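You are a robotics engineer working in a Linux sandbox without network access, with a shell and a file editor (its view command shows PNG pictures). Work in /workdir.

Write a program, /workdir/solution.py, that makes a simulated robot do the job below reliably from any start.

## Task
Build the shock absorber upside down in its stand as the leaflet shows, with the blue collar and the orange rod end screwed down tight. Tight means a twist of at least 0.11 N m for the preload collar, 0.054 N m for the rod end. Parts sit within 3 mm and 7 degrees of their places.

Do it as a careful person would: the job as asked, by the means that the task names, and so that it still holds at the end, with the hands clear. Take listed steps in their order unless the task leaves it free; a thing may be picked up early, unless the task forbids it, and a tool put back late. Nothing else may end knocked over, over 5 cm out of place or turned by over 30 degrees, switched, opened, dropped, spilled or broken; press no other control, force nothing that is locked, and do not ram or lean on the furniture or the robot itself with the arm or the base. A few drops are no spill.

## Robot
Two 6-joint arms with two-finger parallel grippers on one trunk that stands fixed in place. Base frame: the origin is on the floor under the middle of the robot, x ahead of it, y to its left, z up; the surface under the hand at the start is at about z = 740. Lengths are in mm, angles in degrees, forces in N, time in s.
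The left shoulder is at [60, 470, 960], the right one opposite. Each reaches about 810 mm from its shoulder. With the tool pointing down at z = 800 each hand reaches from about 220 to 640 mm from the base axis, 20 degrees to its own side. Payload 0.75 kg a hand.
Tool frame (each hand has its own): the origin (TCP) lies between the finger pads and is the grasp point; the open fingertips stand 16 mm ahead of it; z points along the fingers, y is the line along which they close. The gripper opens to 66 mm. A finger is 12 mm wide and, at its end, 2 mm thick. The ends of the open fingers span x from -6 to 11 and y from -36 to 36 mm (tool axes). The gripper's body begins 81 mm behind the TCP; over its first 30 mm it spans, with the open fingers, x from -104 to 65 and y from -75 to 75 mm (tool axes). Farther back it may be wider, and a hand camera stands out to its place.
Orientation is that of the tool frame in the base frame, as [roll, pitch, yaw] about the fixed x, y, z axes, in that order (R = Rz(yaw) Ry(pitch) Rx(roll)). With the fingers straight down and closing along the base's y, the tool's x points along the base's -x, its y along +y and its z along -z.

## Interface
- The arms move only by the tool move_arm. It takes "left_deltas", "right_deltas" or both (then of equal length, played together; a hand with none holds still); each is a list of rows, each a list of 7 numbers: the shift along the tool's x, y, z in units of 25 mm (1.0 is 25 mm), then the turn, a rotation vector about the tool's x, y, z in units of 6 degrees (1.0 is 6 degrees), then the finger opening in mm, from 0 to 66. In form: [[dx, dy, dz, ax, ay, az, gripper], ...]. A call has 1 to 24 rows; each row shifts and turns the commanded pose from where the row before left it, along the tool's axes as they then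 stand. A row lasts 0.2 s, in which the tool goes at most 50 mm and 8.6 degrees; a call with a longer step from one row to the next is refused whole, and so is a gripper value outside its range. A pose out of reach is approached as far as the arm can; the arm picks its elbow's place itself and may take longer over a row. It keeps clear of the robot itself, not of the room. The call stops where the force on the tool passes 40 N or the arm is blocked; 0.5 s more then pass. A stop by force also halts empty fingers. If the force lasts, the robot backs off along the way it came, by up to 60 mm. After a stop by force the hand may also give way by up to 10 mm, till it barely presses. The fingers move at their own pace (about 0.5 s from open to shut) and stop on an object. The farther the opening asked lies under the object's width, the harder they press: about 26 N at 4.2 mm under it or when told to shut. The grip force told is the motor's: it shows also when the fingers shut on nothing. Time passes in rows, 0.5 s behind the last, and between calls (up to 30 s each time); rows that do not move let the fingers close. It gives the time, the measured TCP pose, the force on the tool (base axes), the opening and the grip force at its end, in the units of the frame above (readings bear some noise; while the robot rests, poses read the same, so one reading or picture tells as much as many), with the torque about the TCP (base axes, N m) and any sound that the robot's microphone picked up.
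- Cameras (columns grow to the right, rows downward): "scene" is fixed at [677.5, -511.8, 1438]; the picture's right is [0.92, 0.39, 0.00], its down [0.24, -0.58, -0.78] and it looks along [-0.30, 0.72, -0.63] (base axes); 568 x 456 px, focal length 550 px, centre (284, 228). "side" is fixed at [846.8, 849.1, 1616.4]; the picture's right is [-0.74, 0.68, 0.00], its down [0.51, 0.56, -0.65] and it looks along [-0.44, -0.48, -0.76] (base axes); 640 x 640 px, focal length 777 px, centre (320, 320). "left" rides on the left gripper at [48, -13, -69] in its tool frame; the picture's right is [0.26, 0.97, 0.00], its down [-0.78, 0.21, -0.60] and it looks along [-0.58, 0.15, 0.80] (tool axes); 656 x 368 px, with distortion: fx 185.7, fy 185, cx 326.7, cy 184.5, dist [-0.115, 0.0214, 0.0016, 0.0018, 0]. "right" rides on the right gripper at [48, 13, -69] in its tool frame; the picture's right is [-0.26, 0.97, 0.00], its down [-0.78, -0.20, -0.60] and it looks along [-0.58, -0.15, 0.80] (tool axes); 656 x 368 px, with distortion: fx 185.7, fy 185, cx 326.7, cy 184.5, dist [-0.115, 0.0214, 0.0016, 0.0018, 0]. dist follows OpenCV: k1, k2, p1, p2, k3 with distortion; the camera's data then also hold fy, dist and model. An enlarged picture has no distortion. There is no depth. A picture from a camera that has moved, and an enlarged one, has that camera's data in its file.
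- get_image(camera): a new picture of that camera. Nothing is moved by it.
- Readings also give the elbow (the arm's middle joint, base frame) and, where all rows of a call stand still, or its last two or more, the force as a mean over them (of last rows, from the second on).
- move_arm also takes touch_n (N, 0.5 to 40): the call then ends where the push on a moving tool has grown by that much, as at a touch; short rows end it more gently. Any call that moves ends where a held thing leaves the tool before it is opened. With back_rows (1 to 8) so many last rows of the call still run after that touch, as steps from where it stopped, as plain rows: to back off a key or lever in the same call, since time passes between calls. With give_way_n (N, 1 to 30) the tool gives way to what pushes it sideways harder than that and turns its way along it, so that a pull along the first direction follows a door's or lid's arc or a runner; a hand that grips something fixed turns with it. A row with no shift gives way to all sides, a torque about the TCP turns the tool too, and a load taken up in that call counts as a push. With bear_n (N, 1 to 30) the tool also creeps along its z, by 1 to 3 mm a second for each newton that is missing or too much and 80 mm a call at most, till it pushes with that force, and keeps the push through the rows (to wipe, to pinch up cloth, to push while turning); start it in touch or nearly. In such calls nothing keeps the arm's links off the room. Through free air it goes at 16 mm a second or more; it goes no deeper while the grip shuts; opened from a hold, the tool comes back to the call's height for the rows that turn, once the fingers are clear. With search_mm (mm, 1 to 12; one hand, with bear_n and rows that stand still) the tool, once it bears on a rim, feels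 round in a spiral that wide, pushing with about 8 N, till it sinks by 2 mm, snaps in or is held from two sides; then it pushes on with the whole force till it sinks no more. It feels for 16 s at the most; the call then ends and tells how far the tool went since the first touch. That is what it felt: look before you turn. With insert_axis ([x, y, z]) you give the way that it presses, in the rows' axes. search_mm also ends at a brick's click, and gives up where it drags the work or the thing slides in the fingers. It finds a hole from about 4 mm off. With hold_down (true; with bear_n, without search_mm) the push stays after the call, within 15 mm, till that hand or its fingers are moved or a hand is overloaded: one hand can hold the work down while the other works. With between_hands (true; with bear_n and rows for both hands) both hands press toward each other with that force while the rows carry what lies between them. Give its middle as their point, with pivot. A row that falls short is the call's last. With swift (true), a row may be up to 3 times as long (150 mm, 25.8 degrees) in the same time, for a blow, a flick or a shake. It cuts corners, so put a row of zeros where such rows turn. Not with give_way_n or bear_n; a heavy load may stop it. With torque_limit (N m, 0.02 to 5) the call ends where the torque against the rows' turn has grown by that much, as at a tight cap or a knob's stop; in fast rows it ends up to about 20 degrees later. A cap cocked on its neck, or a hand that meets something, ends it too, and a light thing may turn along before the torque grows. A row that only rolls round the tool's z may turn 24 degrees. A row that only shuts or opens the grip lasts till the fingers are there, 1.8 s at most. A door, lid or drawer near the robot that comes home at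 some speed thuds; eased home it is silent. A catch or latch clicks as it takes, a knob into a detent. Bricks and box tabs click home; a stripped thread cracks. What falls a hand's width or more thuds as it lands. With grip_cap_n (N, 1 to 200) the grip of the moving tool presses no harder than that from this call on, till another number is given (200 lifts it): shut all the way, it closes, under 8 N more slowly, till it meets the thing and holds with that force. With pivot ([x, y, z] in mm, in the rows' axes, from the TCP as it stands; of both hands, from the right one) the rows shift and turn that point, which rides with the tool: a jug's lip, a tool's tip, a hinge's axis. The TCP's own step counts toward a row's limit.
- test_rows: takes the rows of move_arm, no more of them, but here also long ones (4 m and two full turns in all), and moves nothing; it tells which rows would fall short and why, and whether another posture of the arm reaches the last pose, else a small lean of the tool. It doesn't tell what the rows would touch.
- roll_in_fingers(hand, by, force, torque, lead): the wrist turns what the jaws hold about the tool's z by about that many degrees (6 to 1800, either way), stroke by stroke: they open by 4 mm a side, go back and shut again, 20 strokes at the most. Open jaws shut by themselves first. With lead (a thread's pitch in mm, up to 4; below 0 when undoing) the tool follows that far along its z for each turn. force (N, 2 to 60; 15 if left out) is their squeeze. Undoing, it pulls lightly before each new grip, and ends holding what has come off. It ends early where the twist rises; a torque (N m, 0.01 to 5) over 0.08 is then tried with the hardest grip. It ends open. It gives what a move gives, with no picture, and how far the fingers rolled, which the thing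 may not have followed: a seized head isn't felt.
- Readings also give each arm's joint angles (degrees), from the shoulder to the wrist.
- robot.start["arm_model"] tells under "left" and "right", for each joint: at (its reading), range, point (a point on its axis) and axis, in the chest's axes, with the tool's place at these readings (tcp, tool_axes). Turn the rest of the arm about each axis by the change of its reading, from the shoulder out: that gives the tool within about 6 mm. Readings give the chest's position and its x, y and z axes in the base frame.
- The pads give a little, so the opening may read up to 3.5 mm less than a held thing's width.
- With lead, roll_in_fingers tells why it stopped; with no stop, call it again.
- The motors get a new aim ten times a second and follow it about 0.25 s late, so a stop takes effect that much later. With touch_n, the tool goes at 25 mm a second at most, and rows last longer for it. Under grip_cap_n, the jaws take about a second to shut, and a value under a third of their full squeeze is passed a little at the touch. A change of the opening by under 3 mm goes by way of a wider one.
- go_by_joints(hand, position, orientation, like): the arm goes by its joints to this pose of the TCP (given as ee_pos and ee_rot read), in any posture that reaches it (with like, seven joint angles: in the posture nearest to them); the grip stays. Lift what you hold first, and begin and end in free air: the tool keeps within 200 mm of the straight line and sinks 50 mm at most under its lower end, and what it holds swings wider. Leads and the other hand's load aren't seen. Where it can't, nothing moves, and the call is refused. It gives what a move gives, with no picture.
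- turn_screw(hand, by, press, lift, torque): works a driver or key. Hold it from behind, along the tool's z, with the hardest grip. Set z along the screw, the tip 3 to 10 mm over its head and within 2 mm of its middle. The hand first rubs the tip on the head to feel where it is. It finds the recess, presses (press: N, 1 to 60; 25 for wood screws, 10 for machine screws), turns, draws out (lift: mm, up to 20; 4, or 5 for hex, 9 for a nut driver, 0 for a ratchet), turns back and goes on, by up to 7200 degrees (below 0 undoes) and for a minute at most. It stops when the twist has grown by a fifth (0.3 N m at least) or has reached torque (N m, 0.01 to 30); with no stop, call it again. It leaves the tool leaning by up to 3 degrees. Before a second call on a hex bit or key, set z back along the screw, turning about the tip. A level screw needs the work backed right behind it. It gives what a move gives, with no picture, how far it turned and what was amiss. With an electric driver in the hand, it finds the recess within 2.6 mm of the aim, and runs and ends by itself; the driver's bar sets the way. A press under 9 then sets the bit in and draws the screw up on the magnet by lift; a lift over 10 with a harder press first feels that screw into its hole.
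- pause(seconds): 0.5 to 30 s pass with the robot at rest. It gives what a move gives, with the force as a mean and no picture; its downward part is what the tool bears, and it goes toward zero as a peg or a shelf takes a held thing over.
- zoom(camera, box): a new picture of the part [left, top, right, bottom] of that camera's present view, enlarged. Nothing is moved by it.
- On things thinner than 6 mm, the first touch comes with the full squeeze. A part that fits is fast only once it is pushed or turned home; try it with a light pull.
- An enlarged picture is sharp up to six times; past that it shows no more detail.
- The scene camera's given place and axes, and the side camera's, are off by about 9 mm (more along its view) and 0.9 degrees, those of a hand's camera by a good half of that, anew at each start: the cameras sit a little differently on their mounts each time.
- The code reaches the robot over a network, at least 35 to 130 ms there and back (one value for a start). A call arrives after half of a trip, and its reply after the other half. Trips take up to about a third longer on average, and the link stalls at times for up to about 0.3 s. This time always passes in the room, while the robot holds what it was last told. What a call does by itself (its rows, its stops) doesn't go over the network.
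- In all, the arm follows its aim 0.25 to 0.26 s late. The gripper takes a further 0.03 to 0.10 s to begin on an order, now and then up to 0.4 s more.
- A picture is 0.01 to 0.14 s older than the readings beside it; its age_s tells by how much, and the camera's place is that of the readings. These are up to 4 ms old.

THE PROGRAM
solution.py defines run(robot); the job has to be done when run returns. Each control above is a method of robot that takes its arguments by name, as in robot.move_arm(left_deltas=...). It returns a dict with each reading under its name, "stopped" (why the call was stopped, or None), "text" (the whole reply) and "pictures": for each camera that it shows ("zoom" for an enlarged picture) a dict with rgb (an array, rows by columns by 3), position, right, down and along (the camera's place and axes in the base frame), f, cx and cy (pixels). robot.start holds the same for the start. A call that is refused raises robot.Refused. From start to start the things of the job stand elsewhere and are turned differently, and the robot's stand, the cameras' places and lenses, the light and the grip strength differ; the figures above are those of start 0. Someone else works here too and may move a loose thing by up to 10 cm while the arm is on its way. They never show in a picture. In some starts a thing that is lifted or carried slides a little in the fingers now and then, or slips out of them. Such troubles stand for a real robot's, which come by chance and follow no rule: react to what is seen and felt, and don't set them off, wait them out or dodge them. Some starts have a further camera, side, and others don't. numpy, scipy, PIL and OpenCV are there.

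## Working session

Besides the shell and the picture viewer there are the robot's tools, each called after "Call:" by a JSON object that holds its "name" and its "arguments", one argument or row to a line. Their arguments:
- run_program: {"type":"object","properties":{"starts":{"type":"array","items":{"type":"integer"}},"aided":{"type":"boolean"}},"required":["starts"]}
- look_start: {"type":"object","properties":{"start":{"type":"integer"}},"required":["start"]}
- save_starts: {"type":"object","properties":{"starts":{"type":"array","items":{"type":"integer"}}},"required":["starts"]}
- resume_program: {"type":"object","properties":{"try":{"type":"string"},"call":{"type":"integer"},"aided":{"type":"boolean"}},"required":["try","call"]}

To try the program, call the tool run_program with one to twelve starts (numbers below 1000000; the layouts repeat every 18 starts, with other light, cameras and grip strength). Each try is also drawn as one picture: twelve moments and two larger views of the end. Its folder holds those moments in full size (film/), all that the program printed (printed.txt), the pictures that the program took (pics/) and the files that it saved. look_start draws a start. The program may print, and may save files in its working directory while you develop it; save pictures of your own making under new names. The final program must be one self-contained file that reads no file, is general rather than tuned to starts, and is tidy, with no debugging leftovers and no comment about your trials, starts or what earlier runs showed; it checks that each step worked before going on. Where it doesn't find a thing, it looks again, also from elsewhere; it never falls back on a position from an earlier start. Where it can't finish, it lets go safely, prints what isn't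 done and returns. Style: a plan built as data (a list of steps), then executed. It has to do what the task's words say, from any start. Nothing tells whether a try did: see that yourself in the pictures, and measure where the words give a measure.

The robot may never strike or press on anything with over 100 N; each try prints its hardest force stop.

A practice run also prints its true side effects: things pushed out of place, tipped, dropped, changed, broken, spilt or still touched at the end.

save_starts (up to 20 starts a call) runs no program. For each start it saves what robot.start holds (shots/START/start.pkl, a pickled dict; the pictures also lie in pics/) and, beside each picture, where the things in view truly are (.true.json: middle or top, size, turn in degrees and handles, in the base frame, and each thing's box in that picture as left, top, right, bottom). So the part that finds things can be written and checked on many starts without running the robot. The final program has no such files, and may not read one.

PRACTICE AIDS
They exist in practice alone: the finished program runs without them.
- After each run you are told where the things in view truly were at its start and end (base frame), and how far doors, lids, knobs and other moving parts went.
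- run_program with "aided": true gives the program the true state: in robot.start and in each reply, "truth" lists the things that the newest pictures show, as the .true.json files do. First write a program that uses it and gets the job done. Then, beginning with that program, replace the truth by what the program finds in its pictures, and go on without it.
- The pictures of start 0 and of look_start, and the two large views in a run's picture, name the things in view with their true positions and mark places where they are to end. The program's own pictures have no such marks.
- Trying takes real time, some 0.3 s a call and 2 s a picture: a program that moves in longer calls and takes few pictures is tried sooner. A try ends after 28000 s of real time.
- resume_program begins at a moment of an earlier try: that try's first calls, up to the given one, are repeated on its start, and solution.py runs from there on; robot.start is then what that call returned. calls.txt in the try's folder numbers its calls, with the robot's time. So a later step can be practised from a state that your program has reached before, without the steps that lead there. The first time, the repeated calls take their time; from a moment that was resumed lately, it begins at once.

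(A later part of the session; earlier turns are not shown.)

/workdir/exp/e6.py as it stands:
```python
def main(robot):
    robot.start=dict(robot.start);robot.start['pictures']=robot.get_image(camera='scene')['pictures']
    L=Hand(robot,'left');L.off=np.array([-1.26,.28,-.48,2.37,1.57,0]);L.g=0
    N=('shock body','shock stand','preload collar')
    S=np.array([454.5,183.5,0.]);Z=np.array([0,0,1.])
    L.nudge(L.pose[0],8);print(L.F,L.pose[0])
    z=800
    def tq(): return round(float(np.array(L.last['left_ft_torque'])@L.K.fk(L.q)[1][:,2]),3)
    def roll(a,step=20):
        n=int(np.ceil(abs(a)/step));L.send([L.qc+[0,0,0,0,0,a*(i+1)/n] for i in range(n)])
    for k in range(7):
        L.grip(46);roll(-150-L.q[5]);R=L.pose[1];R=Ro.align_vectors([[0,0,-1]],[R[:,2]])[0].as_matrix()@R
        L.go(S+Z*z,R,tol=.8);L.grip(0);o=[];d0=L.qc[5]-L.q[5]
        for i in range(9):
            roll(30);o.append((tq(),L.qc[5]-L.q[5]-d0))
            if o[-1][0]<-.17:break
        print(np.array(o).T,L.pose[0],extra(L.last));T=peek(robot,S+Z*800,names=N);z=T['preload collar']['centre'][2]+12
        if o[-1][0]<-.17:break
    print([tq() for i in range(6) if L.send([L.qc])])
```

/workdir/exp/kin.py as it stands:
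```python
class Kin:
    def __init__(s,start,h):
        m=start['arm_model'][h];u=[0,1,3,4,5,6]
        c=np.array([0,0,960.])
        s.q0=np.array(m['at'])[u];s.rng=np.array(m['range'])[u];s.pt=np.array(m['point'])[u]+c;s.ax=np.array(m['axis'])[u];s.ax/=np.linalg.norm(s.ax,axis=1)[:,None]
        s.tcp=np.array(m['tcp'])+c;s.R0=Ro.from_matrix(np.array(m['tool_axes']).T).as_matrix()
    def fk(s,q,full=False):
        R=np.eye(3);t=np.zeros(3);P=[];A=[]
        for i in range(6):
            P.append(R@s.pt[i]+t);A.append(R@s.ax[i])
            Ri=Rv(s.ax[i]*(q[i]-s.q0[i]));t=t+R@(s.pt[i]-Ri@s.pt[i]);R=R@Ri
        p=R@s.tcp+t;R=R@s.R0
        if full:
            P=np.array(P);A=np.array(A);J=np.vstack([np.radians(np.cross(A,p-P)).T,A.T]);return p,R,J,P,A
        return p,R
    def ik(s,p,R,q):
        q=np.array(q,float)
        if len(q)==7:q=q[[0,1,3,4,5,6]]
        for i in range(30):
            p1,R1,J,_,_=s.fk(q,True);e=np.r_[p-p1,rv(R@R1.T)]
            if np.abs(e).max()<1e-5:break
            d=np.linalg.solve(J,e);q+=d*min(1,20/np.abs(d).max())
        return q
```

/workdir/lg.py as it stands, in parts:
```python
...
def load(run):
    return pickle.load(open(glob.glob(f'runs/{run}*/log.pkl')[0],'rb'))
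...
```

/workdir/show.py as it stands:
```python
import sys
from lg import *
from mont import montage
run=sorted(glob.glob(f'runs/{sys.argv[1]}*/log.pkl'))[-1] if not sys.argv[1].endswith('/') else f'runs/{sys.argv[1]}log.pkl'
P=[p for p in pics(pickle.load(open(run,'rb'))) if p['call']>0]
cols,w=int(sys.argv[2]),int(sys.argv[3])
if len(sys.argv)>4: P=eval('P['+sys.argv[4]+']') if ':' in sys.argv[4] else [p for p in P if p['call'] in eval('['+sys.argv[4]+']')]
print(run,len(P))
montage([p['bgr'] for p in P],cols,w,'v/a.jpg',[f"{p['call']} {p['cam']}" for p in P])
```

Call:
{"name": "resume_program", "arguments": {
  "try": "009_start30",
  "call": 73,
  "aided": true
}}

```text
start 30: the program ran to its end; ended at 276 s after 146 calls; force stops 0; side effects: none; picture: runs/011_start30/film.png
truly, at the start (base frame, mm): shock stand middle [455.0, 183.0, 755.0], turned -172.0 degrees; shock body middle [478.0, 29.0, 804.0], turned -91.0 degrees; bump stop middle [333.0, 49.0, 745.0], turned -152.0 degrees; coil spring middle [314.0, -24.0, 772.0], turned -140.0 degrees; spring seat middle [389.0, -69.0, 752.0], turned -27.0 degrees; preload collar middle [362.0, 112.0, 744.0], turned -65.0 degrees; rod end middle [508.0, 90.0, 753.0], turned 162.0 degrees; shock parts holder middle [446.0, -20.0, 751.0], turned -91.0 degrees; throttle lever middle [590.0, -71.0, 796.0], slid to -0.0 (shut -22.0, open 22.0); transmitter power switch middle [578.0, -108.0, 780.0], turned to -12.0 degrees (shut -12.0, open 12.0); steering wheel middle [596.0, -155.0, 789.0], turned to -0.0 degrees (shut -35.0, open 35.0); transmitter battery middle [613.0, -105.0, 786.0], turned -86.0 degrees; radio transmitter middle [607.0, -114.0, 788.0], turned -86.0 degrees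; lamp board jig middle [585.0, 40.0, 749.0], turned -90.0 degrees; leaflet middle [392.0, 552.0, 873.0], turned -88.0 degrees; soldering iron middle [652.0, -265.0, 788.0], turned -90.0 degrees
truly, at the end (base frame, mm): shock stand middle [409.0, 147.0, 755.0], turned -147.0 degrees; shock body middle [409.0, 147.0, 813.0], turned -147.0 degrees; bump stop middle [333.0, 49.0, 745.0], turned -152.0 degrees; coil spring middle [314.0, -24.0, 772.0], turned -140.0 degrees; spring seat middle [389.0, -68.0, 752.0], turned -26.0 degrees; preload collar middle [409.0, 147.0, 788.0], turned 39.0 degrees; rod end middle [508.0, 90.0, 753.0], turned 162.0 degrees; spare hood middle [611.0, 200.0, 744.0], turned -77.0 degrees; lamp board jig middle [585.0, 40.0, 749.0], turned -90.0 degrees; shock parts holder middle [445.0, -19.0, 751.0], turned -90.0 degrees; spare tailgate middle [593.0, 364.0, 745.0], turned -101.0 degrees; print support scrap middle [658.0, 67.0, 747.0], turned -60.0 degrees; print support scrap middle [690.0, 89.0, 745.0], turned -90.0 degrees; lamp lead middle [650.0, 3.0, 744.0]; sanding block middle [735.0, 160.0, 755.0], turned -82.0 degrees; throttle lever middle [590.0, -71.0, 796.0], slid to -0.0 (shut -22.0, open 22.0)
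truly, parts that move: throttle lever slides from -22 (shut) to 22 (open) mm: -0 at the start, -0 to -0 on the way, -0 at the end; transmitter power switch turns from -12 (shut) to 12 (open) degrees: -12 at the start, -12 to -12 on the way, -12 at the end; steering wheel turns from -35 (shut) to 35 (open) degrees: -0 at the start, -0 to -0 on the way, -0 at the end
p 46 45.9 0.0 [-0.81 -2.92  0.48] []
go [454.5 183.5 803. ] errs [3.02 2.7  2.4  2.25 1.46 1.2  0.98 0.94] [-0.79 -0.51  0.29] F [ 4.44 -7.98 -2.45] gap 46.8
grip 0 31.0 26.3 [ 3.65 -7.6  -1.02] []
[[ 0.08  0.02  0.03  0.06 -0.01  0.05 -0.02 -0.03 -0.03]
 [ 1.05  0.78  0.56  0.94  0.72  0.7   0.45  0.45  0.42]] [463.17 197.8  805.35] []
   T 57 shock stand [463.0, 196.0, 755.0] -150.0 0
   T 57 shock body [463.0, 191.0, 814.0] -150.0 5
   T 57 preload collar [463.0, 193.0, 790.0] 47.0 7
grip 46 45.7 0.0 [ 2.77 -1.86 -0.34] []
go [454.5 183.5 802. ] errs [5.34 4.89 3.66 2.55 2.66 2.79 2.13 6.64] [-4.95 -4.43 -1.08] F [2.23 2.91 1.5 ] gap 46.6
grip 0 30.1 26.3 [2.94 2.51 1.44] []
[[-0.03  0.03 -0.    0.09  0.07  0.06  0.09  0.06 -0.  ]
 [ 0.8   1.1   1.    1.17  1.23  1.39  1.24  1.18  0.75]] [442.81 173.63 800.94] []
   T 78 shock stand [440.0, 164.0, 755.0] -135.0 0
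   T 78 shock body [442.0, 159.0, 814.0] -135.0 6
   T 78 preload collar [441.0, 161.0, 791.0] -20.0 1
grip 46 46.1 0.0 [-1.79  2.46  1.42] []
go [454.5 183.5 803. ] errs [12.95  3.61  4.26  7.44  3.28  1.08  5.34  3.28] [-2.55 -2.06 -0.16] F [-5.23  1.    0.91] gap 46.6
grip 0 0.0 20.3 [-4.26  1.57  1.73] []
[[-0.02  0.05  0.06  0.08  0.08  0.02  0.11  0.09  0.1 ]
 [ 0.65  0.76  1.24  0.84  0.38  1.    0.84  0.31  0.95]] [460.45 193.97 802.4 ] []
   T 99 shock stand [437.0, 181.0, 755.0] -127.0 1
   T 99 shock body [438.0, 173.0, 814.0] -128.0 9
   T 99 preload collar [438.0, 177.0, 790.0] 56.0 9
grip 46 45.7 0.0 [2.31 2.53 1.99] []
go [454.5 183.5 802. ] errs [7.26 4.36 3.38 2.34 1.06 1.5  1.32 0.82] [ 0.77 -0.27  0.77] F [  1.4  -10.93  16.47] gap 44.3
grip 0 0.0 19.8 [ 1.96 -5.47 10.53] []
[[0.11 0.17 0.09 0.13 0.12 0.25 0.19 0.19 0.1 ]
 [1.88 1.79 1.09 1.58 1.56 2.41 1.82 1.44 1.12]] [459.64 215.24 786.45] []
   T 120 shock stand [454.0, 165.0, 768.0] -47.0 28
   T 120 shock body [489.0, 185.0, 817.0] -53.0 42
   T 120 preload collar [474.0, 177.0, 799.0] 132.0 42
grip 46 45.5 0.1 [-0.79  0.51  2.67] []
go [454.5 183.5 811. ] errs [7.66 2.19 1.34 1.65 2.8  1.62 0.2 ] [-0.16 -0.13 -0.62] F [-1.8   1.23  0.56] gap 45.5
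grip 0 0.0 20.5 [-0.59 -0.07  0.52] []
[[ 0.02 -0.04 -0.09  0.03 -0.05  0.03  0.    0.01  0.05]
 [ 0.49  0.52  0.22  0.53  0.46  0.54  0.51  0.68  0.59]] [455.77 184.69 809.37] []
   T 140 shock stand [409.0, 147.0, 755.0] -147.0 0
   T 140 shock body [409.0, 147.0, 813.0] -147.0 0
   T 140 preload collar [409.0, 147.0, 788.0] 39.0 0
[0.037, 0.047, 0.039, 0.049, 0.029, 0.059]
```

```bash
cd /workdir; cat runs/011*/printed.txt | head -c 1000
```

```text
[ 4.63 -4.27 -1.1 ] [452.53 185.83 800.25]
grip 46 46.3 0.0 [ 3.61 -2.61 -1.06] []
go [454.5 183.5 800. ] errs [5.98 1.66 0.6  1.13 1.67 0.65] [-0.    0.65  0.26] F [ 1.27 -1.12 -2.42] gap 46.3
grip 0 30.8 26.2 [ 3.   -1.73 -0.39] []
[[0.12 0.19 0.19 0.17 0.2  0.19 0.11 0.2  0.22]
 [1.45 1.46 1.39 1.82 1.89 1.57 1.31 1.46 1.85]] [454.44 183.01 801.3 ] []
   T 21 shock stand [455.0, 184.0, 755.0] 82.0 0
   T 21 shock body [455.0, 183.0, 814.0] 86.0 1
   T 21 preload collar [455.0, 183.0, 789.0] -161.0 1
grip 46 45.9 0.1 [ 3.2  -2.31 -2.4 ] []
go [454.5 183.5 801. ] errs [0.85 0.21] [ 0.07 -0.19  0.39] F [-5.88  4.5   1.11] gap 45.9
grip 0 30.2 25.7 [-4.31  2.78  2.31] []
STOP stopped in row 2 (left hand): the held thing left the tool; the commanded pose is now the measured one
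[[ 0.25  0.21  0.26  0.23  0.17  0.19  0.    0.02  0.05]
 [ 1.71  1.29  1.83  1.32  1.11  1.38 -0.45  0.3   0.66]] [444.43 165.62 801.21] []
   T 36 shock stand [466.0, 176.0, 757.0] -165.0 4
   T 36 shock body [4
```

```bash
cd /workdir; python3 show.py 011 3 500 21,36,57; python3 - <<'E'
from fit0 import *
L=pickle.load(open(f'runs/011_start30/log.pkl','rb'));K=Kin(L[0][2],'left');t=0
for i,(n,k,r) in enumerate(L[:36]):
    if n=='move_arm' and i>9: print(i,r['left_ee_pos'],r['left_ee_rot'],r['left_contact_force'],r['left_ft_torque'],r['left_finger_gap'],[(t['centre'],t['yaw'],t['tilt']) for t in r.get('truth',[]) if t['name']=='preload collar'])
E
sed -i 's/roll(-150-L.q\[5\])/roll(150-L.q[5])/; s/roll(30)/roll(-30)/; s/z=800/z=798/; s/\[2\]+12/[2]+10/; s/<-.17/<-.15/g' exp/e6.py; cat exp/base.py exp/kin.py exp/mot.py exp/e6.py > solution.py
```

```text
runs/011_start30/log.pkl 3
10 [454.9, 179.0, 800.7] [-179.1, -2.4, -8.1] [1.1, -1.3, -2.4] [0.01, 0.06, 0.0] 46.3 [([455.0, 184.0, 788.0], -61.0, 0)]
11 [455.8, 178.3, 800.6] [-179.3, -2.7, -8.1] [3.4, -1.0, -0.4] [-0.11, -0.07, -0.01] 30.8 [([455.0, 183.0, 788.0], -61.0, 0)]
12 [455.9, 178.1, 800.6] [179.3, -2.9, 20.3] [3.4, -0.1, -0.3] [-0.03, -0.02, -0.12] 30.8 [([455.0, 183.0, 788.0], -33.0, 0)]
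13 [455.2, 178.0, 800.9] [178.0, -2.2, 50.2] [2.8, -0.6, 0.4] [0.04, 0.1, -0.19] 31.0 [([455.0, 182.0, 788.0], -4.0, 0)]
14 [454.8, 178.0, 800.9] [177.3, -0.9, 80.3] [4.1, -1.8, -1.4] [-0.01, -0.03, -0.19] 31.0 [([454.0, 182.0, 788.0], 26.0, 0)]
15 [455.0, 176.9, 801.0] [177.1, 0.8, 109.8] [4.1, -3.4, 1.1] [-0.04, -0.05, -0.17] 31.0 [([455.0, 181.0, 788.0], 55.0, 0)]
16 [454.6, 176.8, 801.0] [177.9, 2.1, 139.7] [3.6, -3.4, -0.3] [-0.02, -0.01, -0.2] 31.0 [([455.0, 181.0, 789.0], 84.0, 0)]
17 [454.6, 176.8, 801.2] [179.2, 2.9, 170.0] [3.1, -2.4, 0.1] [0.01, -0.01, -0.19] 31.0 [([455.0, 182.0, 789.0], 113.0, 1)]
18 [455.0, 177.0, 801.4] [-179.2, 3.0, -159.7] [3.8, -2.5, -0.9] [0.06, 0.03, -0.11] 31.0 [([455.0, 182.0, 789.0], 142.0, 1)]
19 [454.5, 177.8, 801.6] [-178.0, 2.3, -129.9] [4.9, -3.1, -0.2] [0.14, 0.07, -0.19] 31.0 [([455.0, 183.0, 789.0], 171.0, 1)]
20 [454.8, 177.8, 801.8] [-177.1, 0.9, -100.2] [3.9, -2.3, 0.0] [0.12, 0.04, -0.21] 31.0 [([455.0, 183.0, 789.0], -161.0, 1)]
22 [454.5, 177.4, 801.9] [-177.2, 0.6, -98.2] [4.1, -1.6, -2.8] [-0.04, 0.04, 0.04] 45.9 [([455.0, 184.0, 788.0], -164.0, 0)]
23 [454.5, 177.5, 802.5] [-179.4, -2.8, -8.6] [1.5, -1.7, -1.9] [0.05, 0.0, -0.05] 45.9 [([455.0, 184.0, 788.0], -164.0, 0)]
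24 [454.1, 178.2, 804.8] [-179.1, -2.3, -8.7] [-4.2, 4.7, 0.4] [-0.05, -0.08, -0.02] 45.9 [([455.0, 184.0, 788.0], -164.0, 0)]
25 [455.0, 178.2, 801.8] [-179.0, -2.1, -8.5] [-6.1, 3.9, 1.8] [-0.06, -0.03, 0.02] 45.9 [([455.0, 184.0, 788.0], -164.0, 0)]
26 [455.9, 178.2, 801.9] [-179.0, -2.3, -8.6] [-4.2, 2.8, 2.3] [0.06, 0.14, -0.01] 30.2 [([455.0, 183.0, 788.0], -166.0, 1)]
27 [456.9, 178.8, 801.4] [179.9, -2.8, 19.5] [-5.1, 5.5, 1.5] [0.0, -0.02, -0.25] 30.1 [([456.0, 183.0, 788.0], -145.0, 0)]
28 [457.4, 178.3, 801.2] [178.3, -2.4, 49.9] [-1.9, 1.7, 1.3] [0.03, 0.04, -0.21] 30.2 [([456.0, 182.0, 788.0], -119.0, 0)]
29 [457.5, 178.0, 801.0] [177.4, -1.1, 79.5] [-5.2, 5.0, 2.0] [-0.08, -0.01, -0.26] 30.6 [([457.0, 181.0, 788.0], -93.0, 0)]
30 [457.2, 177.5, 800.9] [177.1, 0.3, 109.8] [-3.8, 3.5, 2.1] [0.05, -0.1, -0.23] 30.8 [([458.0, 180.0, 788.0], -68.0, 0)]
31 [454.5, 176.7, 800.6] [177.8, 1.3, 139.9] [-3.9, 1.9, 5.8] [-0.03, 0.13, -0.17] 27.4 [([462.0, 176.0, 788.0], -60.0, 2)]
32 [451.2, 171.6, 800.8] [179.0, 2.2, 169.2] [-3.1, -1.0, 0.8] [0.04, 0.13, -0.19] 20.9 [([465.0, 174.0, 788.0], -54.0, 2)]
33 [448.3, 165.1, 800.9] [-179.4, 2.5, -160.2] [1.6, -2.5, -0.6] [0.05, 0.1, 0.0] 0.0 [([469.0, 176.0, 789.0], -61.0, 6)]
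34 [445.8, 163.2, 801.0] [-178.5, 1.7, -131.1] [0.4, -1.9, 0.4] [0.05, 0.09, -0.02] 0.0 [([468.0, 178.0, 789.0], -61.0, 7)]
35 [444.6, 160.5, 801.6] [-177.8, 0.6, -101.7] [0.0, -2.8, 1.3] [0.15, 0.03, -0.04] 0.0 [([467.0, 181.0, 791.0], -61.0, 11)]
```

View /workdir/v/a.jpg

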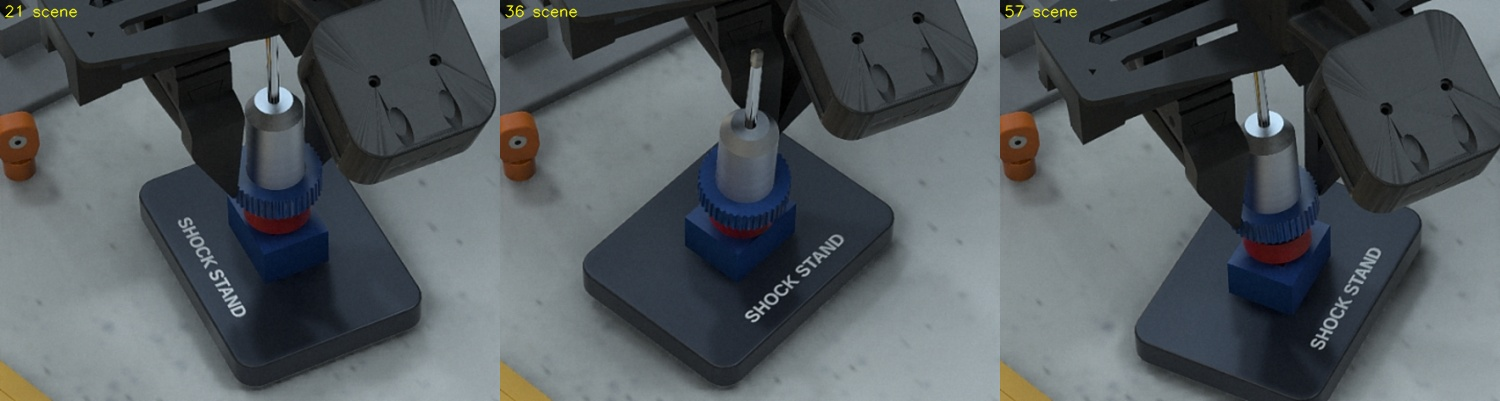

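```bash
cd /workdir && ls && ls exp runs && wc -l exp/*.py
```

```text
an1.py
an2.py
an3.py
exp
fit0.py
lg.py
lib0.py
mont.py
pics
runs
sfm.py
shots
show.py
solution.py
start0
tr.py
v
exp:
base.py
e1.py
e2.py
e3.py
e4.py
e5.py
e6.py
kin.py
mot.py
s30.py

runs:
002_start14
004_start0
005_start12
005_start3
005_start30
006_start30
007_start30
008_start7
009_start30
010_start30
011_start30
   37 exp/base.py
   18 exp/e1.py
   16 exp/e2.py
   22 exp/e3.py
   21 exp/e4.py
   19 exp/e5.py
   19 exp/e6.py
   23 exp/kin.py
   66 exp/mot.py
    1 exp/s30.py
  242 total
```

```bash
cd /workdir && cat exp/base.py exp/kin.py exp/mot.py exp/e3.py exp/e6.py
```

```text
import cv2, numpy as np, time, pickle
from scipy.spatial.transform import Rotation as Ro
np.set_printoptions(precision=2,suppress=True,linewidth=200)
class Log:
    def __init__(s,robot):
        s.r=robot; s.start=robot.start; s.Refused=robot.Refused; s.log=[('start',{},s.slim(robot.start))]
    def slim(s,r):
        r=dict(r); r['pictures']={c:{k:(cv2.imencode('.png',v[...,::-1])[1] if k=='rgb' else v) for k,v in p.items()} for c,p in r.get('pictures',{}).items()}; return r
    def __getattr__(s,n):
        def f(**k):
            r=getattr(s.r,n)(**k); s.log.append((n,k,s.slim(r))); return r
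        return f
    def save(s): pickle.dump(s.log,open('log.pkl','wb'))
def Rv(v): return Ro.from_rotvec(np.radians(v)).as_matrix()
def rv(R): return np.degrees(Ro.from_matrix(R).as_rotvec())
DOWN=np.diag([-1.,1,-1])
def down(yaw,tilt=0): return Rv([0,0,yaw])@Rv([0,-tilt,0])@DOWN
class Arm:
    def __init__(s,robot,h):
        s.r=robot;s.h=h;s.read(robot.start);s.cp=s.p.copy();s.cR=s.R.copy();s.g=66
    def read(s,r):
        s.p=np.array(r[s.h+'_ee_pos']);s.R=Ro.from_euler('xyz',r[s.h+'_ee_rot'],degrees=True).as_matrix();s.F=np.array(r[s.h+'_contact_force']);s.q=np.array(r[s.h+'_joint angles']);s.last=r
    def go(s,p=None,R=None,g=None,step=30,n=None,wait=0,**k):
        p=s.cp if p is None else np.array(p,float);R=s.cR if R is None else R
        if g is not None:s.g=g
        w=rv(s.cR.T@R);d=p-s.cp
        n=n or max(1,int(np.ceil(max(np.linalg.norm(d)/step,np.linalg.norm(w)/8))))
        rows=[];Rc=s.cR
        for i in range(n):
            rows.append([*map(float,Rc.T@d/n/25),*map(float,w/n/6),float(s.g)]);Rc=Rc@Rv(w/n)
        rows+=[[0,0,0,0,0,0,float(s.g)]]*wait
        for i in range(0,len(rows),24):
            r=s.r.move_arm(**{s.h+'_deltas':rows[i:i+24]},**k);s.read(r)
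            if r['stopped']: print('STOP',r['stopped'])
        s.cp=p;s.cR=R
        s.r.log[-1][2]['cmd']=(s.h,p.copy(),R.copy())
        return r
class Kin:
    def __init__(s,start,h):
        m=start['arm_model'][h];u=[0,1,3,4,5,6]
        c=np.array([0,0,960.])
        s.q0=np.array(m['at'])[u];s.rng=np.array(m['range'])[u];s.pt=np.array(m['point'])[u]+c;s.ax=np.array(m['axis'])[u];s.ax/=np.linalg.norm(s.ax,axis=1)[:,None]
        s.tcp=np.array(m['tcp'])+c;s.R0=Ro.from_matrix(np.array(m['tool_axes']).T).as_matrix()
    def fk(s,q,full=False):
        R=np.eye(3);t=np.zeros(3);P=[];A=[]
        for i in range(6):
            P.append(R@s.pt[i]+t);A.append(R@s.ax[i])
            Ri=Rv(s.ax[i]*(q[i]-s.q0[i]));t=t+R@(s.pt[i]-Ri@s.pt[i]);R=R@Ri
        p=R@s.tcp+t;R=R@s.R0
        if full:
            P=np.array(P);A=np.array(A);J=np.vstack([np.radians(np.cross(A,p-P)).T,A.T]);return p,R,J,P,A
        return p,R
    def ik(s,p,R,q):
        q=np.array(q,float)
        if len(q)==7:q=q[[0,1,3,4,5,6]]
        for i in range(30):
            p1,R1,J,_,_=s.fk(q,True);e=np.r_[p-p1,rv(R@R1.T)]
            if np.abs(e).max()<1e-5:break
            d=np.linalg.solve(J,e);q+=d*min(1,20/np.abs(d).max())
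        return q
class Hand:
    H=np.array([.16,.7,.45,.13,.18,.15])
    def __init__(s,robot,h,start=None):
        s.r=robot;s.h=h;s.K=Kin(start or robot.start,h);s.off=np.zeros(6);s.g=66;s.sync(robot.start)
    def read(s,r):
        s.last=r;s.F=np.array(r.get(s.h+'_mean force',r[s.h+'_contact_force']));s.gap=r[s.h+'_finger_gap']
        s.q=s.K.ik(np.array(r[s.h+'_ee_pos']),Ro.from_euler('xyz',r[s.h+'_ee_rot'],degrees=True).as_matrix(),r[s.h+'_joint angles'])
    @property
    def pose(s): return s.K.fk(s.q+s.off)
    def sync(s,r):
        s.read(r);s.qc=s.q.copy();s.play=np.zeros(6)
    def send(s,QC,**k):
        rows=[];p,R=s.K.fk(s.qc);q0=s.q.copy();c=s.qc;play=s.play.copy();qp=q0.copy()
        for q in QC:
            p1,R1=s.K.fk(q);rows.append([*map(float,R.T@(p1-p)/25),*map(float,rv(R.T@R1)/6),float(s.g)]);p,R=p1,R1
            n=np.clip(play+q-c,-s.H,s.H);qp=qp+(q-c)-(n-play);play=n;c=q
        for i in range(0,len(rows),24):
            r=s.r.move_arm(**{s.h+'_deltas':rows[i:i+24]},**k);s.read(r)
            if r['stopped']: print('STOP',r['stopped']);s.sync(r);return r
        s.play=np.clip(play+qp-s.q,-s.H,s.H) if abs(qp-q0)[:5].max()<3 else play
        s.qc=np.array(QC[-1]);r0=s.r.log[-1][2];r0['qc']=s.qc.copy();r0['q']=s.q.copy()
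        return r
    def follow(s,Q,**k):
        prev=s.q.copy();QC=[];play=s.play.copy()
        for q in Q:
            mv=abs(q-prev)>.04;play=np.where(mv,np.sign(q-prev)*s.H,play);prev=np.where(mv,q,prev);QC.append(s.qc+q-s.q+play-s.play)
        return s.send(QC+QC[-1:]*2,**k)
    def line(s,p,R,step=30,n=None,**k):
        p0,R0=s.pose;w=rv(R@R0.T);p=np.array(p,float)
        n=n or max(1,int(np.ceil(max(np.linalg.norm(p-p0)/step,np.linalg.norm(w)/6))));q=s.q+s.off;Q=[]
        for t in np.arange(1,n+1)/n:
            q=s.K.ik(p0+t*(p-p0),Rv(w*t)@R0,q);Q.append(q-s.off)
        return s.follow(Q,**k)
    def nudge(s,xy,dz=0):
        p,R=s.pose;q=s.K.ik(p+[0,0,dz],R,s.q+s.off);J=s.K.fk(q,True)[2];q[[0,4]]+=np.linalg.solve(J[:2,[0,4]],np.array(xy[:2])-p[:2]);q-=s.off
        return s.follow([(q+s.q)/2,q])
    def go(s,p,R,tol=None,tries=8,**k):
        s.line(p,R,**k);E=[s.pose[0]-p]
        while tol and len(E)<tries and (np.linalg.norm(E[-1][:2])>tol or abs(E[-1][2])>1.2):
            if abs(E[-1][2])>1.2 or np.linalg.norm(E[-1][:2])>3: s.line(p,R,step=3)
            else: s.nudge(p)
            E.append(s.pose[0]-p)
        print('go',np.array(p),'errs',np.linalg.norm(np.array(E)[:,:2],axis=1),E[-1],'F',s.F,'gap',s.gap)
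    def sink(s,xy,z,step=2,free=-1e9,fmax=9,nmax=14):
        o=[]
        while s.pose[0][2]>z+.3 and len(o)<nmax:
            s.nudge(xy if s.pose[0][2]>free else s.pose[0],-min(step,max(1,s.pose[0][2]-z)));o.append(np.r_[s.pose[0]-[*xy[:2],0],s.F[2]].round(1))
            if extra(s.last):print(extra(s.last))
            if s.F[2]>fmax:break
        print('sink',*o)
    def grip(s,g,**k):
        s.g=g;r=s.send([s.qc],**k);print('grip',g,s.gap,r[s.h+'_grasp_force'],s.F,extra(r));return r
    def call(s,n,**k):
        r=getattr(s.r,n)(**k);s.sync(r);print(n,{a:b for a,b in k.items() if 'deltas' not in a},extra(r),s.pose[0],s.F,s.gap,r[s.h+'_ft_torque'],s.q[5].round());return r
    def bear(s,n=8,**k): return s.call('move_arm',**{s.h+'_deltas':[[0,0,0,0,0,0,s.g]]*n},**k)
def extra(r): return [l for l in r['text'].split('\n') if not l.startswith(('left_','right_','chest','time_s','left joints','right joints'))]
def peek(robot,X,half=70,cam='scene',names=()):
    p=robot.start['pictures'][cam];d=np.array(X)-p['position'];z=d@p['along'];u=p['cx']+p['f']*(d@p['right'])/z;v=p['cy']+p['f']*(d@p['down'])/z;h=half*p['f']/z
    r=robot.zoom(camera=cam,box=[int(u-h),int(v-h),int(u+h),int(v+h)])
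    for t in r.get('truth',[]):
        if t['name'] in names: print('   T',len(robot.log)-1,t['name'],t['centre'],t['yaw'],t['tilt'])
    return {t['name']:t for t in r.get('truth',[])}
def run(robot):
    robot=Log(robot)
    try: main(robot)
    finally: robot.save()
def main(robot):
    L=Hand(robot,'left');L.off=np.array([-1.26,.28,-.48,2.37,1.57,0]);Rr=Hand(robot,'right')
    Rr.go([250,-350,1050],down(0))
    N=('shock body','shock stand')
    S=np.array([455,183,0.]);B=np.array([478,29,0.]);Z=np.array([0,0,1.])
    R=down(-30,14)
    L.go(B+Z*900,R)
    L.g=40;L.go(B+Z*808,R,tol=.6,step=10);L.grip(0);peek(robot,B+Z*800,names=N)
    L.go(B+Z*850,R,step=4);peek(robot,B+Z*830,names=N)
    R=Rv([0,0,-81])@R
    L.go(S+Z*850,R);L.go(S+Z*836,R,tol=.5,step=4);peek(robot,S+Z*800,names=N);robot.zoom(camera='left',box=[227,80,427,192])
    L.sink(S,812,free=830)
    peek(robot,S+Z*800,names=N);robot.zoom(camera='left',box=[227,80,427,192])
    L.bear(bear_n=12)
    peek(robot,S+Z*800,names=N)
    L.grip(40);L.go(S+Z*920,R,step=10);peek(robot,S+Z*800,names=N)
    C=np.array([362,112,0.]);R=down(-40);L.g=50;N=N+('preload collar',)
    L.go(C+Z*920,R);L.go(C+Z*780,R);L.go(C+Z*757.5,R,tol=.6,step=5);L.grip(0)
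    L.go(C+Z*910,R);L.go(S+Z*910,R,tol=1);peek(robot,S+Z*870,names=N);robot.zoom(camera='left',box=[227,80,427,192])
    L.go(S+Z*855,R,tol=.5,step=5);robot.zoom(camera='left',box=[227,80,427,192])
    L.sink(S,796,step=5,free=840)
    peek(robot,S+Z*800,names=N);robot.zoom(camera='left',box=[227,80,427,192])
def main(robot):
    robot.start=dict(robot.start);robot.start['pictures']=robot.get_image(camera='scene')['pictures']
    L=Hand(robot,'left');L.off=np.array([-1.26,.28,-.48,2.37,1.57,0]);L.g=0
    N=('shock body','shock stand','preload collar')
    S=np.array([454.5,183.5,0.]);Z=np.array([0,0,1.])
    L.nudge(L.pose[0],8);print(L.F,L.pose[0])
    z=798
    def tq(): return round(float(np.array(L.last['left_ft_torque'])@L.K.fk(L.q)[1][:,2]),3)
    def roll(a,step=20):
        n=int(np.ceil(abs(a)/step));L.send([L.qc+[0,0,0,0,0,a*(i+1)/n] for i in range(n)])
    for k in range(7):
        L.grip(46);roll(150-L.q[5]);R=L.pose[1];R=Ro.align_vectors([[0,0,-1]],[R[:,2]])[0].as_matrix()@R
        L.go(S+Z*z,R,tol=.8);L.grip(0);o=[];d0=L.qc[5]-L.q[5]
        for i in range(9):
            roll(-30);o.append((tq(),L.qc[5]-L.q[5]-d0))
            if o[-1][0]<-.15:break
        print(np.array(o).T,L.pose[0],extra(L.last));T=peek(robot,S+Z*800,names=N);z=T['preload collar']['centre'][2]+10
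        if o[-1][0]<-.15:break
    print([tq() for i in range(6) if L.send([L.qc])])
```

Call:
{"name": "resume_program", "arguments": {
  "try": "009_start30",
  "call": 73,
  "aided": true
}}

```text
start 30: the program ran to its end; ended at 203 s after 88 calls; force stops 0; side effects: sh collar is still touched; picture: runs/012_start30/film.png
truly, at the start (base frame, mm): shock stand middle [455.0, 183.0, 755.0], turned -172.0 degrees; shock body middle [478.0, 29.0, 804.0], turned -91.0 degrees; bump stop middle [333.0, 49.0, 745.0], turned -152.0 degrees; coil spring middle [314.0, -24.0, 772.0], turned -140.0 degrees; spring seat middle [389.0, -69.0, 752.0], turned -27.0 degrees; preload collar middle [362.0, 112.0, 744.0], turned -65.0 degrees; rod end middle [508.0, 90.0, 753.0], turned 162.0 degrees; shock parts holder middle [446.0, -20.0, 751.0], turned -91.0 degrees; throttle lever middle [590.0, -71.0, 796.0], slid to -0.0 (shut -22.0, open 22.0); transmitter power switch middle [578.0, -108.0, 780.0], turned to -12.0 degrees (shut -12.0, open 12.0); steering wheel middle [596.0, -155.0, 789.0], turned to -0.0 degrees (shut -35.0, open 35.0); transmitter battery middle [613.0, -105.0, 786.0], turned -86.0 degrees; radio transmitter middle [607.0, -114.0, 788.0], turned -86.0 degrees; lamp board jig middle [585.0, 40.0, 749.0], turned -90.0 degrees; leaflet middle [392.0, 552.0, 873.0], turned -88.0 degrees; soldering iron middle [652.0, -265.0, 788.0], turned -90.0 degrees
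truly, at the end (base frame, mm): shock stand middle [454.0, 184.0, 755.0], turned 173.0 degrees; shock body middle [454.0, 184.0, 813.0], turned 169.0 degrees; bump stop middle [333.0, 49.0, 745.0], turned -152.0 degrees; coil spring middle [314.0, -24.0, 772.0], turned -140.0 degrees; spring seat middle [389.0, -68.0, 752.0], turned -26.0 degrees; preload collar middle [454.0, 184.0, 786.0], turned -78.0 degrees; rod end middle [508.0, 90.0, 753.0], turned 162.0 degrees; spare hood middle [611.0, 200.0, 744.0], turned -77.0 degrees; lamp board jig middle [585.0, 40.0, 749.0], turned -90.0 degrees; shock parts holder middle [445.0, -19.0, 751.0], turned -90.0 degrees; spare tailgate middle [593.0, 364.0, 745.0], turned -101.0 degrees; print support scrap middle [658.0, 67.0, 747.0], turned -60.0 degrees; print support scrap middle [690.0, 89.0, 745.0], turned -90.0 degrees; lamp lead middle [650.0, 3.0, 744.0]; sanding block middle [735.0, 160.0, 755.0], turned -82.0 degrees; sponge middle [720.0, 290.0, 756.0]
truly, parts that move: throttle lever slides from -22 (shut) to 22 (open) mm: -0 at the start, -0 to -0 on the way, -0 at the end; transmitter power switch turns from -12 (shut) to 12 (open) degrees: -12 at the start, -12 to -12 on the way, -12 at the end; steering wheel turns from -35 (shut) to 35 (open) degrees: -0 at the start, -0 to -0 on the way, -0 at the end
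[ 4.63 -4.2  -1.18] [452.43 185.82 800.26]
grip 46 46.3 0.0 [ 3.58 -2.59 -1.05] []
go [454.5 183.5 798. ] errs [7.45 1.28 2.09 0.23] [-0.23  0.05 -1.03] F [ 6.62 -5.35 -3.15] gap 46.3
grip 0 30.8 25.8 [ 3.63 -3.1  -0.85] []
[[-0.03 -0.1  -0.05 -0.04 -0.02  0.   -0.05 -0.04 -0.04]
 [-0.3  -0.31 -0.36 -0.32 -0.19  0.05 -0.02 -0.01 -0.38]] [453.87 183.8  798.7 ] []
   T 19 shock stand [454.0, 184.0, 755.0] -172.0 0
   T 19 shock body [455.0, 184.0, 815.0] -176.0 1
   T 19 preload collar [454.0, 184.0, 789.0] 31.0 1
grip 46 45.7 0.1 [ 3.56 -3.01 -2.45] []
go [454.5 183.5 799. ] errs [1.11 1.02 1.3  1.52 0.81 0.57 1.04 0.84] [-0.72  0.44 -1.13] F [-0.08  0.31  1.38] gap 45.7
grip 0 30.2 26.1 [-0.03  0.69  1.4 ] []
[[-0.03 -0.05 -0.07 -0.03 -0.01 -0.03 -0.04 -0.04 -0.03]
 [-0.74 -0.8  -0.78 -0.35 -0.49 -0.58 -0.61 -0.53 -0.62]] [454.17 184.07 796.96] []
   T 40 shock stand [454.0, 184.0, 755.0] -172.0 0
   T 40 shock body [454.0, 184.0, 813.0] -176.0 1
   T 40 preload collar [454.0, 184.0, 787.0] 124.0 1
grip 46 46.3 0.0 [ 0.3  -0.29  0.48] []
go [454.5 183.5 797. ] errs [0.38] [-0.17 -0.34 -0.83] F [-3.61  2.    0.4 ] gap 46.3
grip 0 30.1 26.2 [-5.72  3.78 -0.1 ] []
[[-0.06 -0.03  0.02 -0.04 -0.01 -0.01  0.01 -0.01 -0.04]
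 [-0.58 -0.55 -0.55 -0.82 -0.63 -0.66 -0.43 -0.65 -0.43]] [456.39 184.25 797.48] []
   T 54 shock stand [455.0, 183.0, 755.0] -173.0 0
   T 54 shock body [455.0, 183.0, 815.0] -176.0 0
   T 54 preload collar [455.0, 183.0, 788.0] -145.0 0
grip 46 46.1 0.0 [-4.67  3.81  0.74] []
go [454.5 183.5 798. ] errs [1.25 1.43 0.58] [-0.19 -0.55 -0.03] F [ 2.75 -2.42 -2.87] gap 46.1
grip 0 30.1 26.5 [ 1.86 -1.48 -0.63] []
[[ 0.    0.01  0.04 -0.01 -0.01 -0.   -0.04 -0.06 -0.1 ]
 [-0.37 -0.27 -0.26 -0.15 -0.47 -0.36 -0.14 -0.51 -0.91]] [455.42 183.87 798.75] []
   T 70 shock stand [455.0, 183.0, 755.0] -173.0 0
   T 70 shock body [455.0, 183.0, 814.0] -177.0 0
   T 70 preload collar [455.0, 183.0, 786.0] -52.0 0
grip 46 46.1 0.1 [ 3.96 -2.88 -2.33] []
go [454.5 183.5 796. ] errs [0.99 1.37 1.96 0.7  1.51 3.16 0.33] [-0.29  0.16 -0.03] F [ 6.12 -4.69 -3.12] gap 46.1
grip 0 30.1 25.7 [ 4.96 -3.27 -0.81] []
[[-0.2 ]
 [-1.23]] [453.78 184.7  796.01] []
   T 82 shock stand [454.0, 184.0, 755.0] 174.0 0
   T 82 shock body [454.0, 184.0, 813.0] 169.0 0
   T 82 preload collar [454.0, 184.0, 785.0] -78.0 0
[-0.165, -0.145, -0.133, -0.173, -0.162, -0.113]
```

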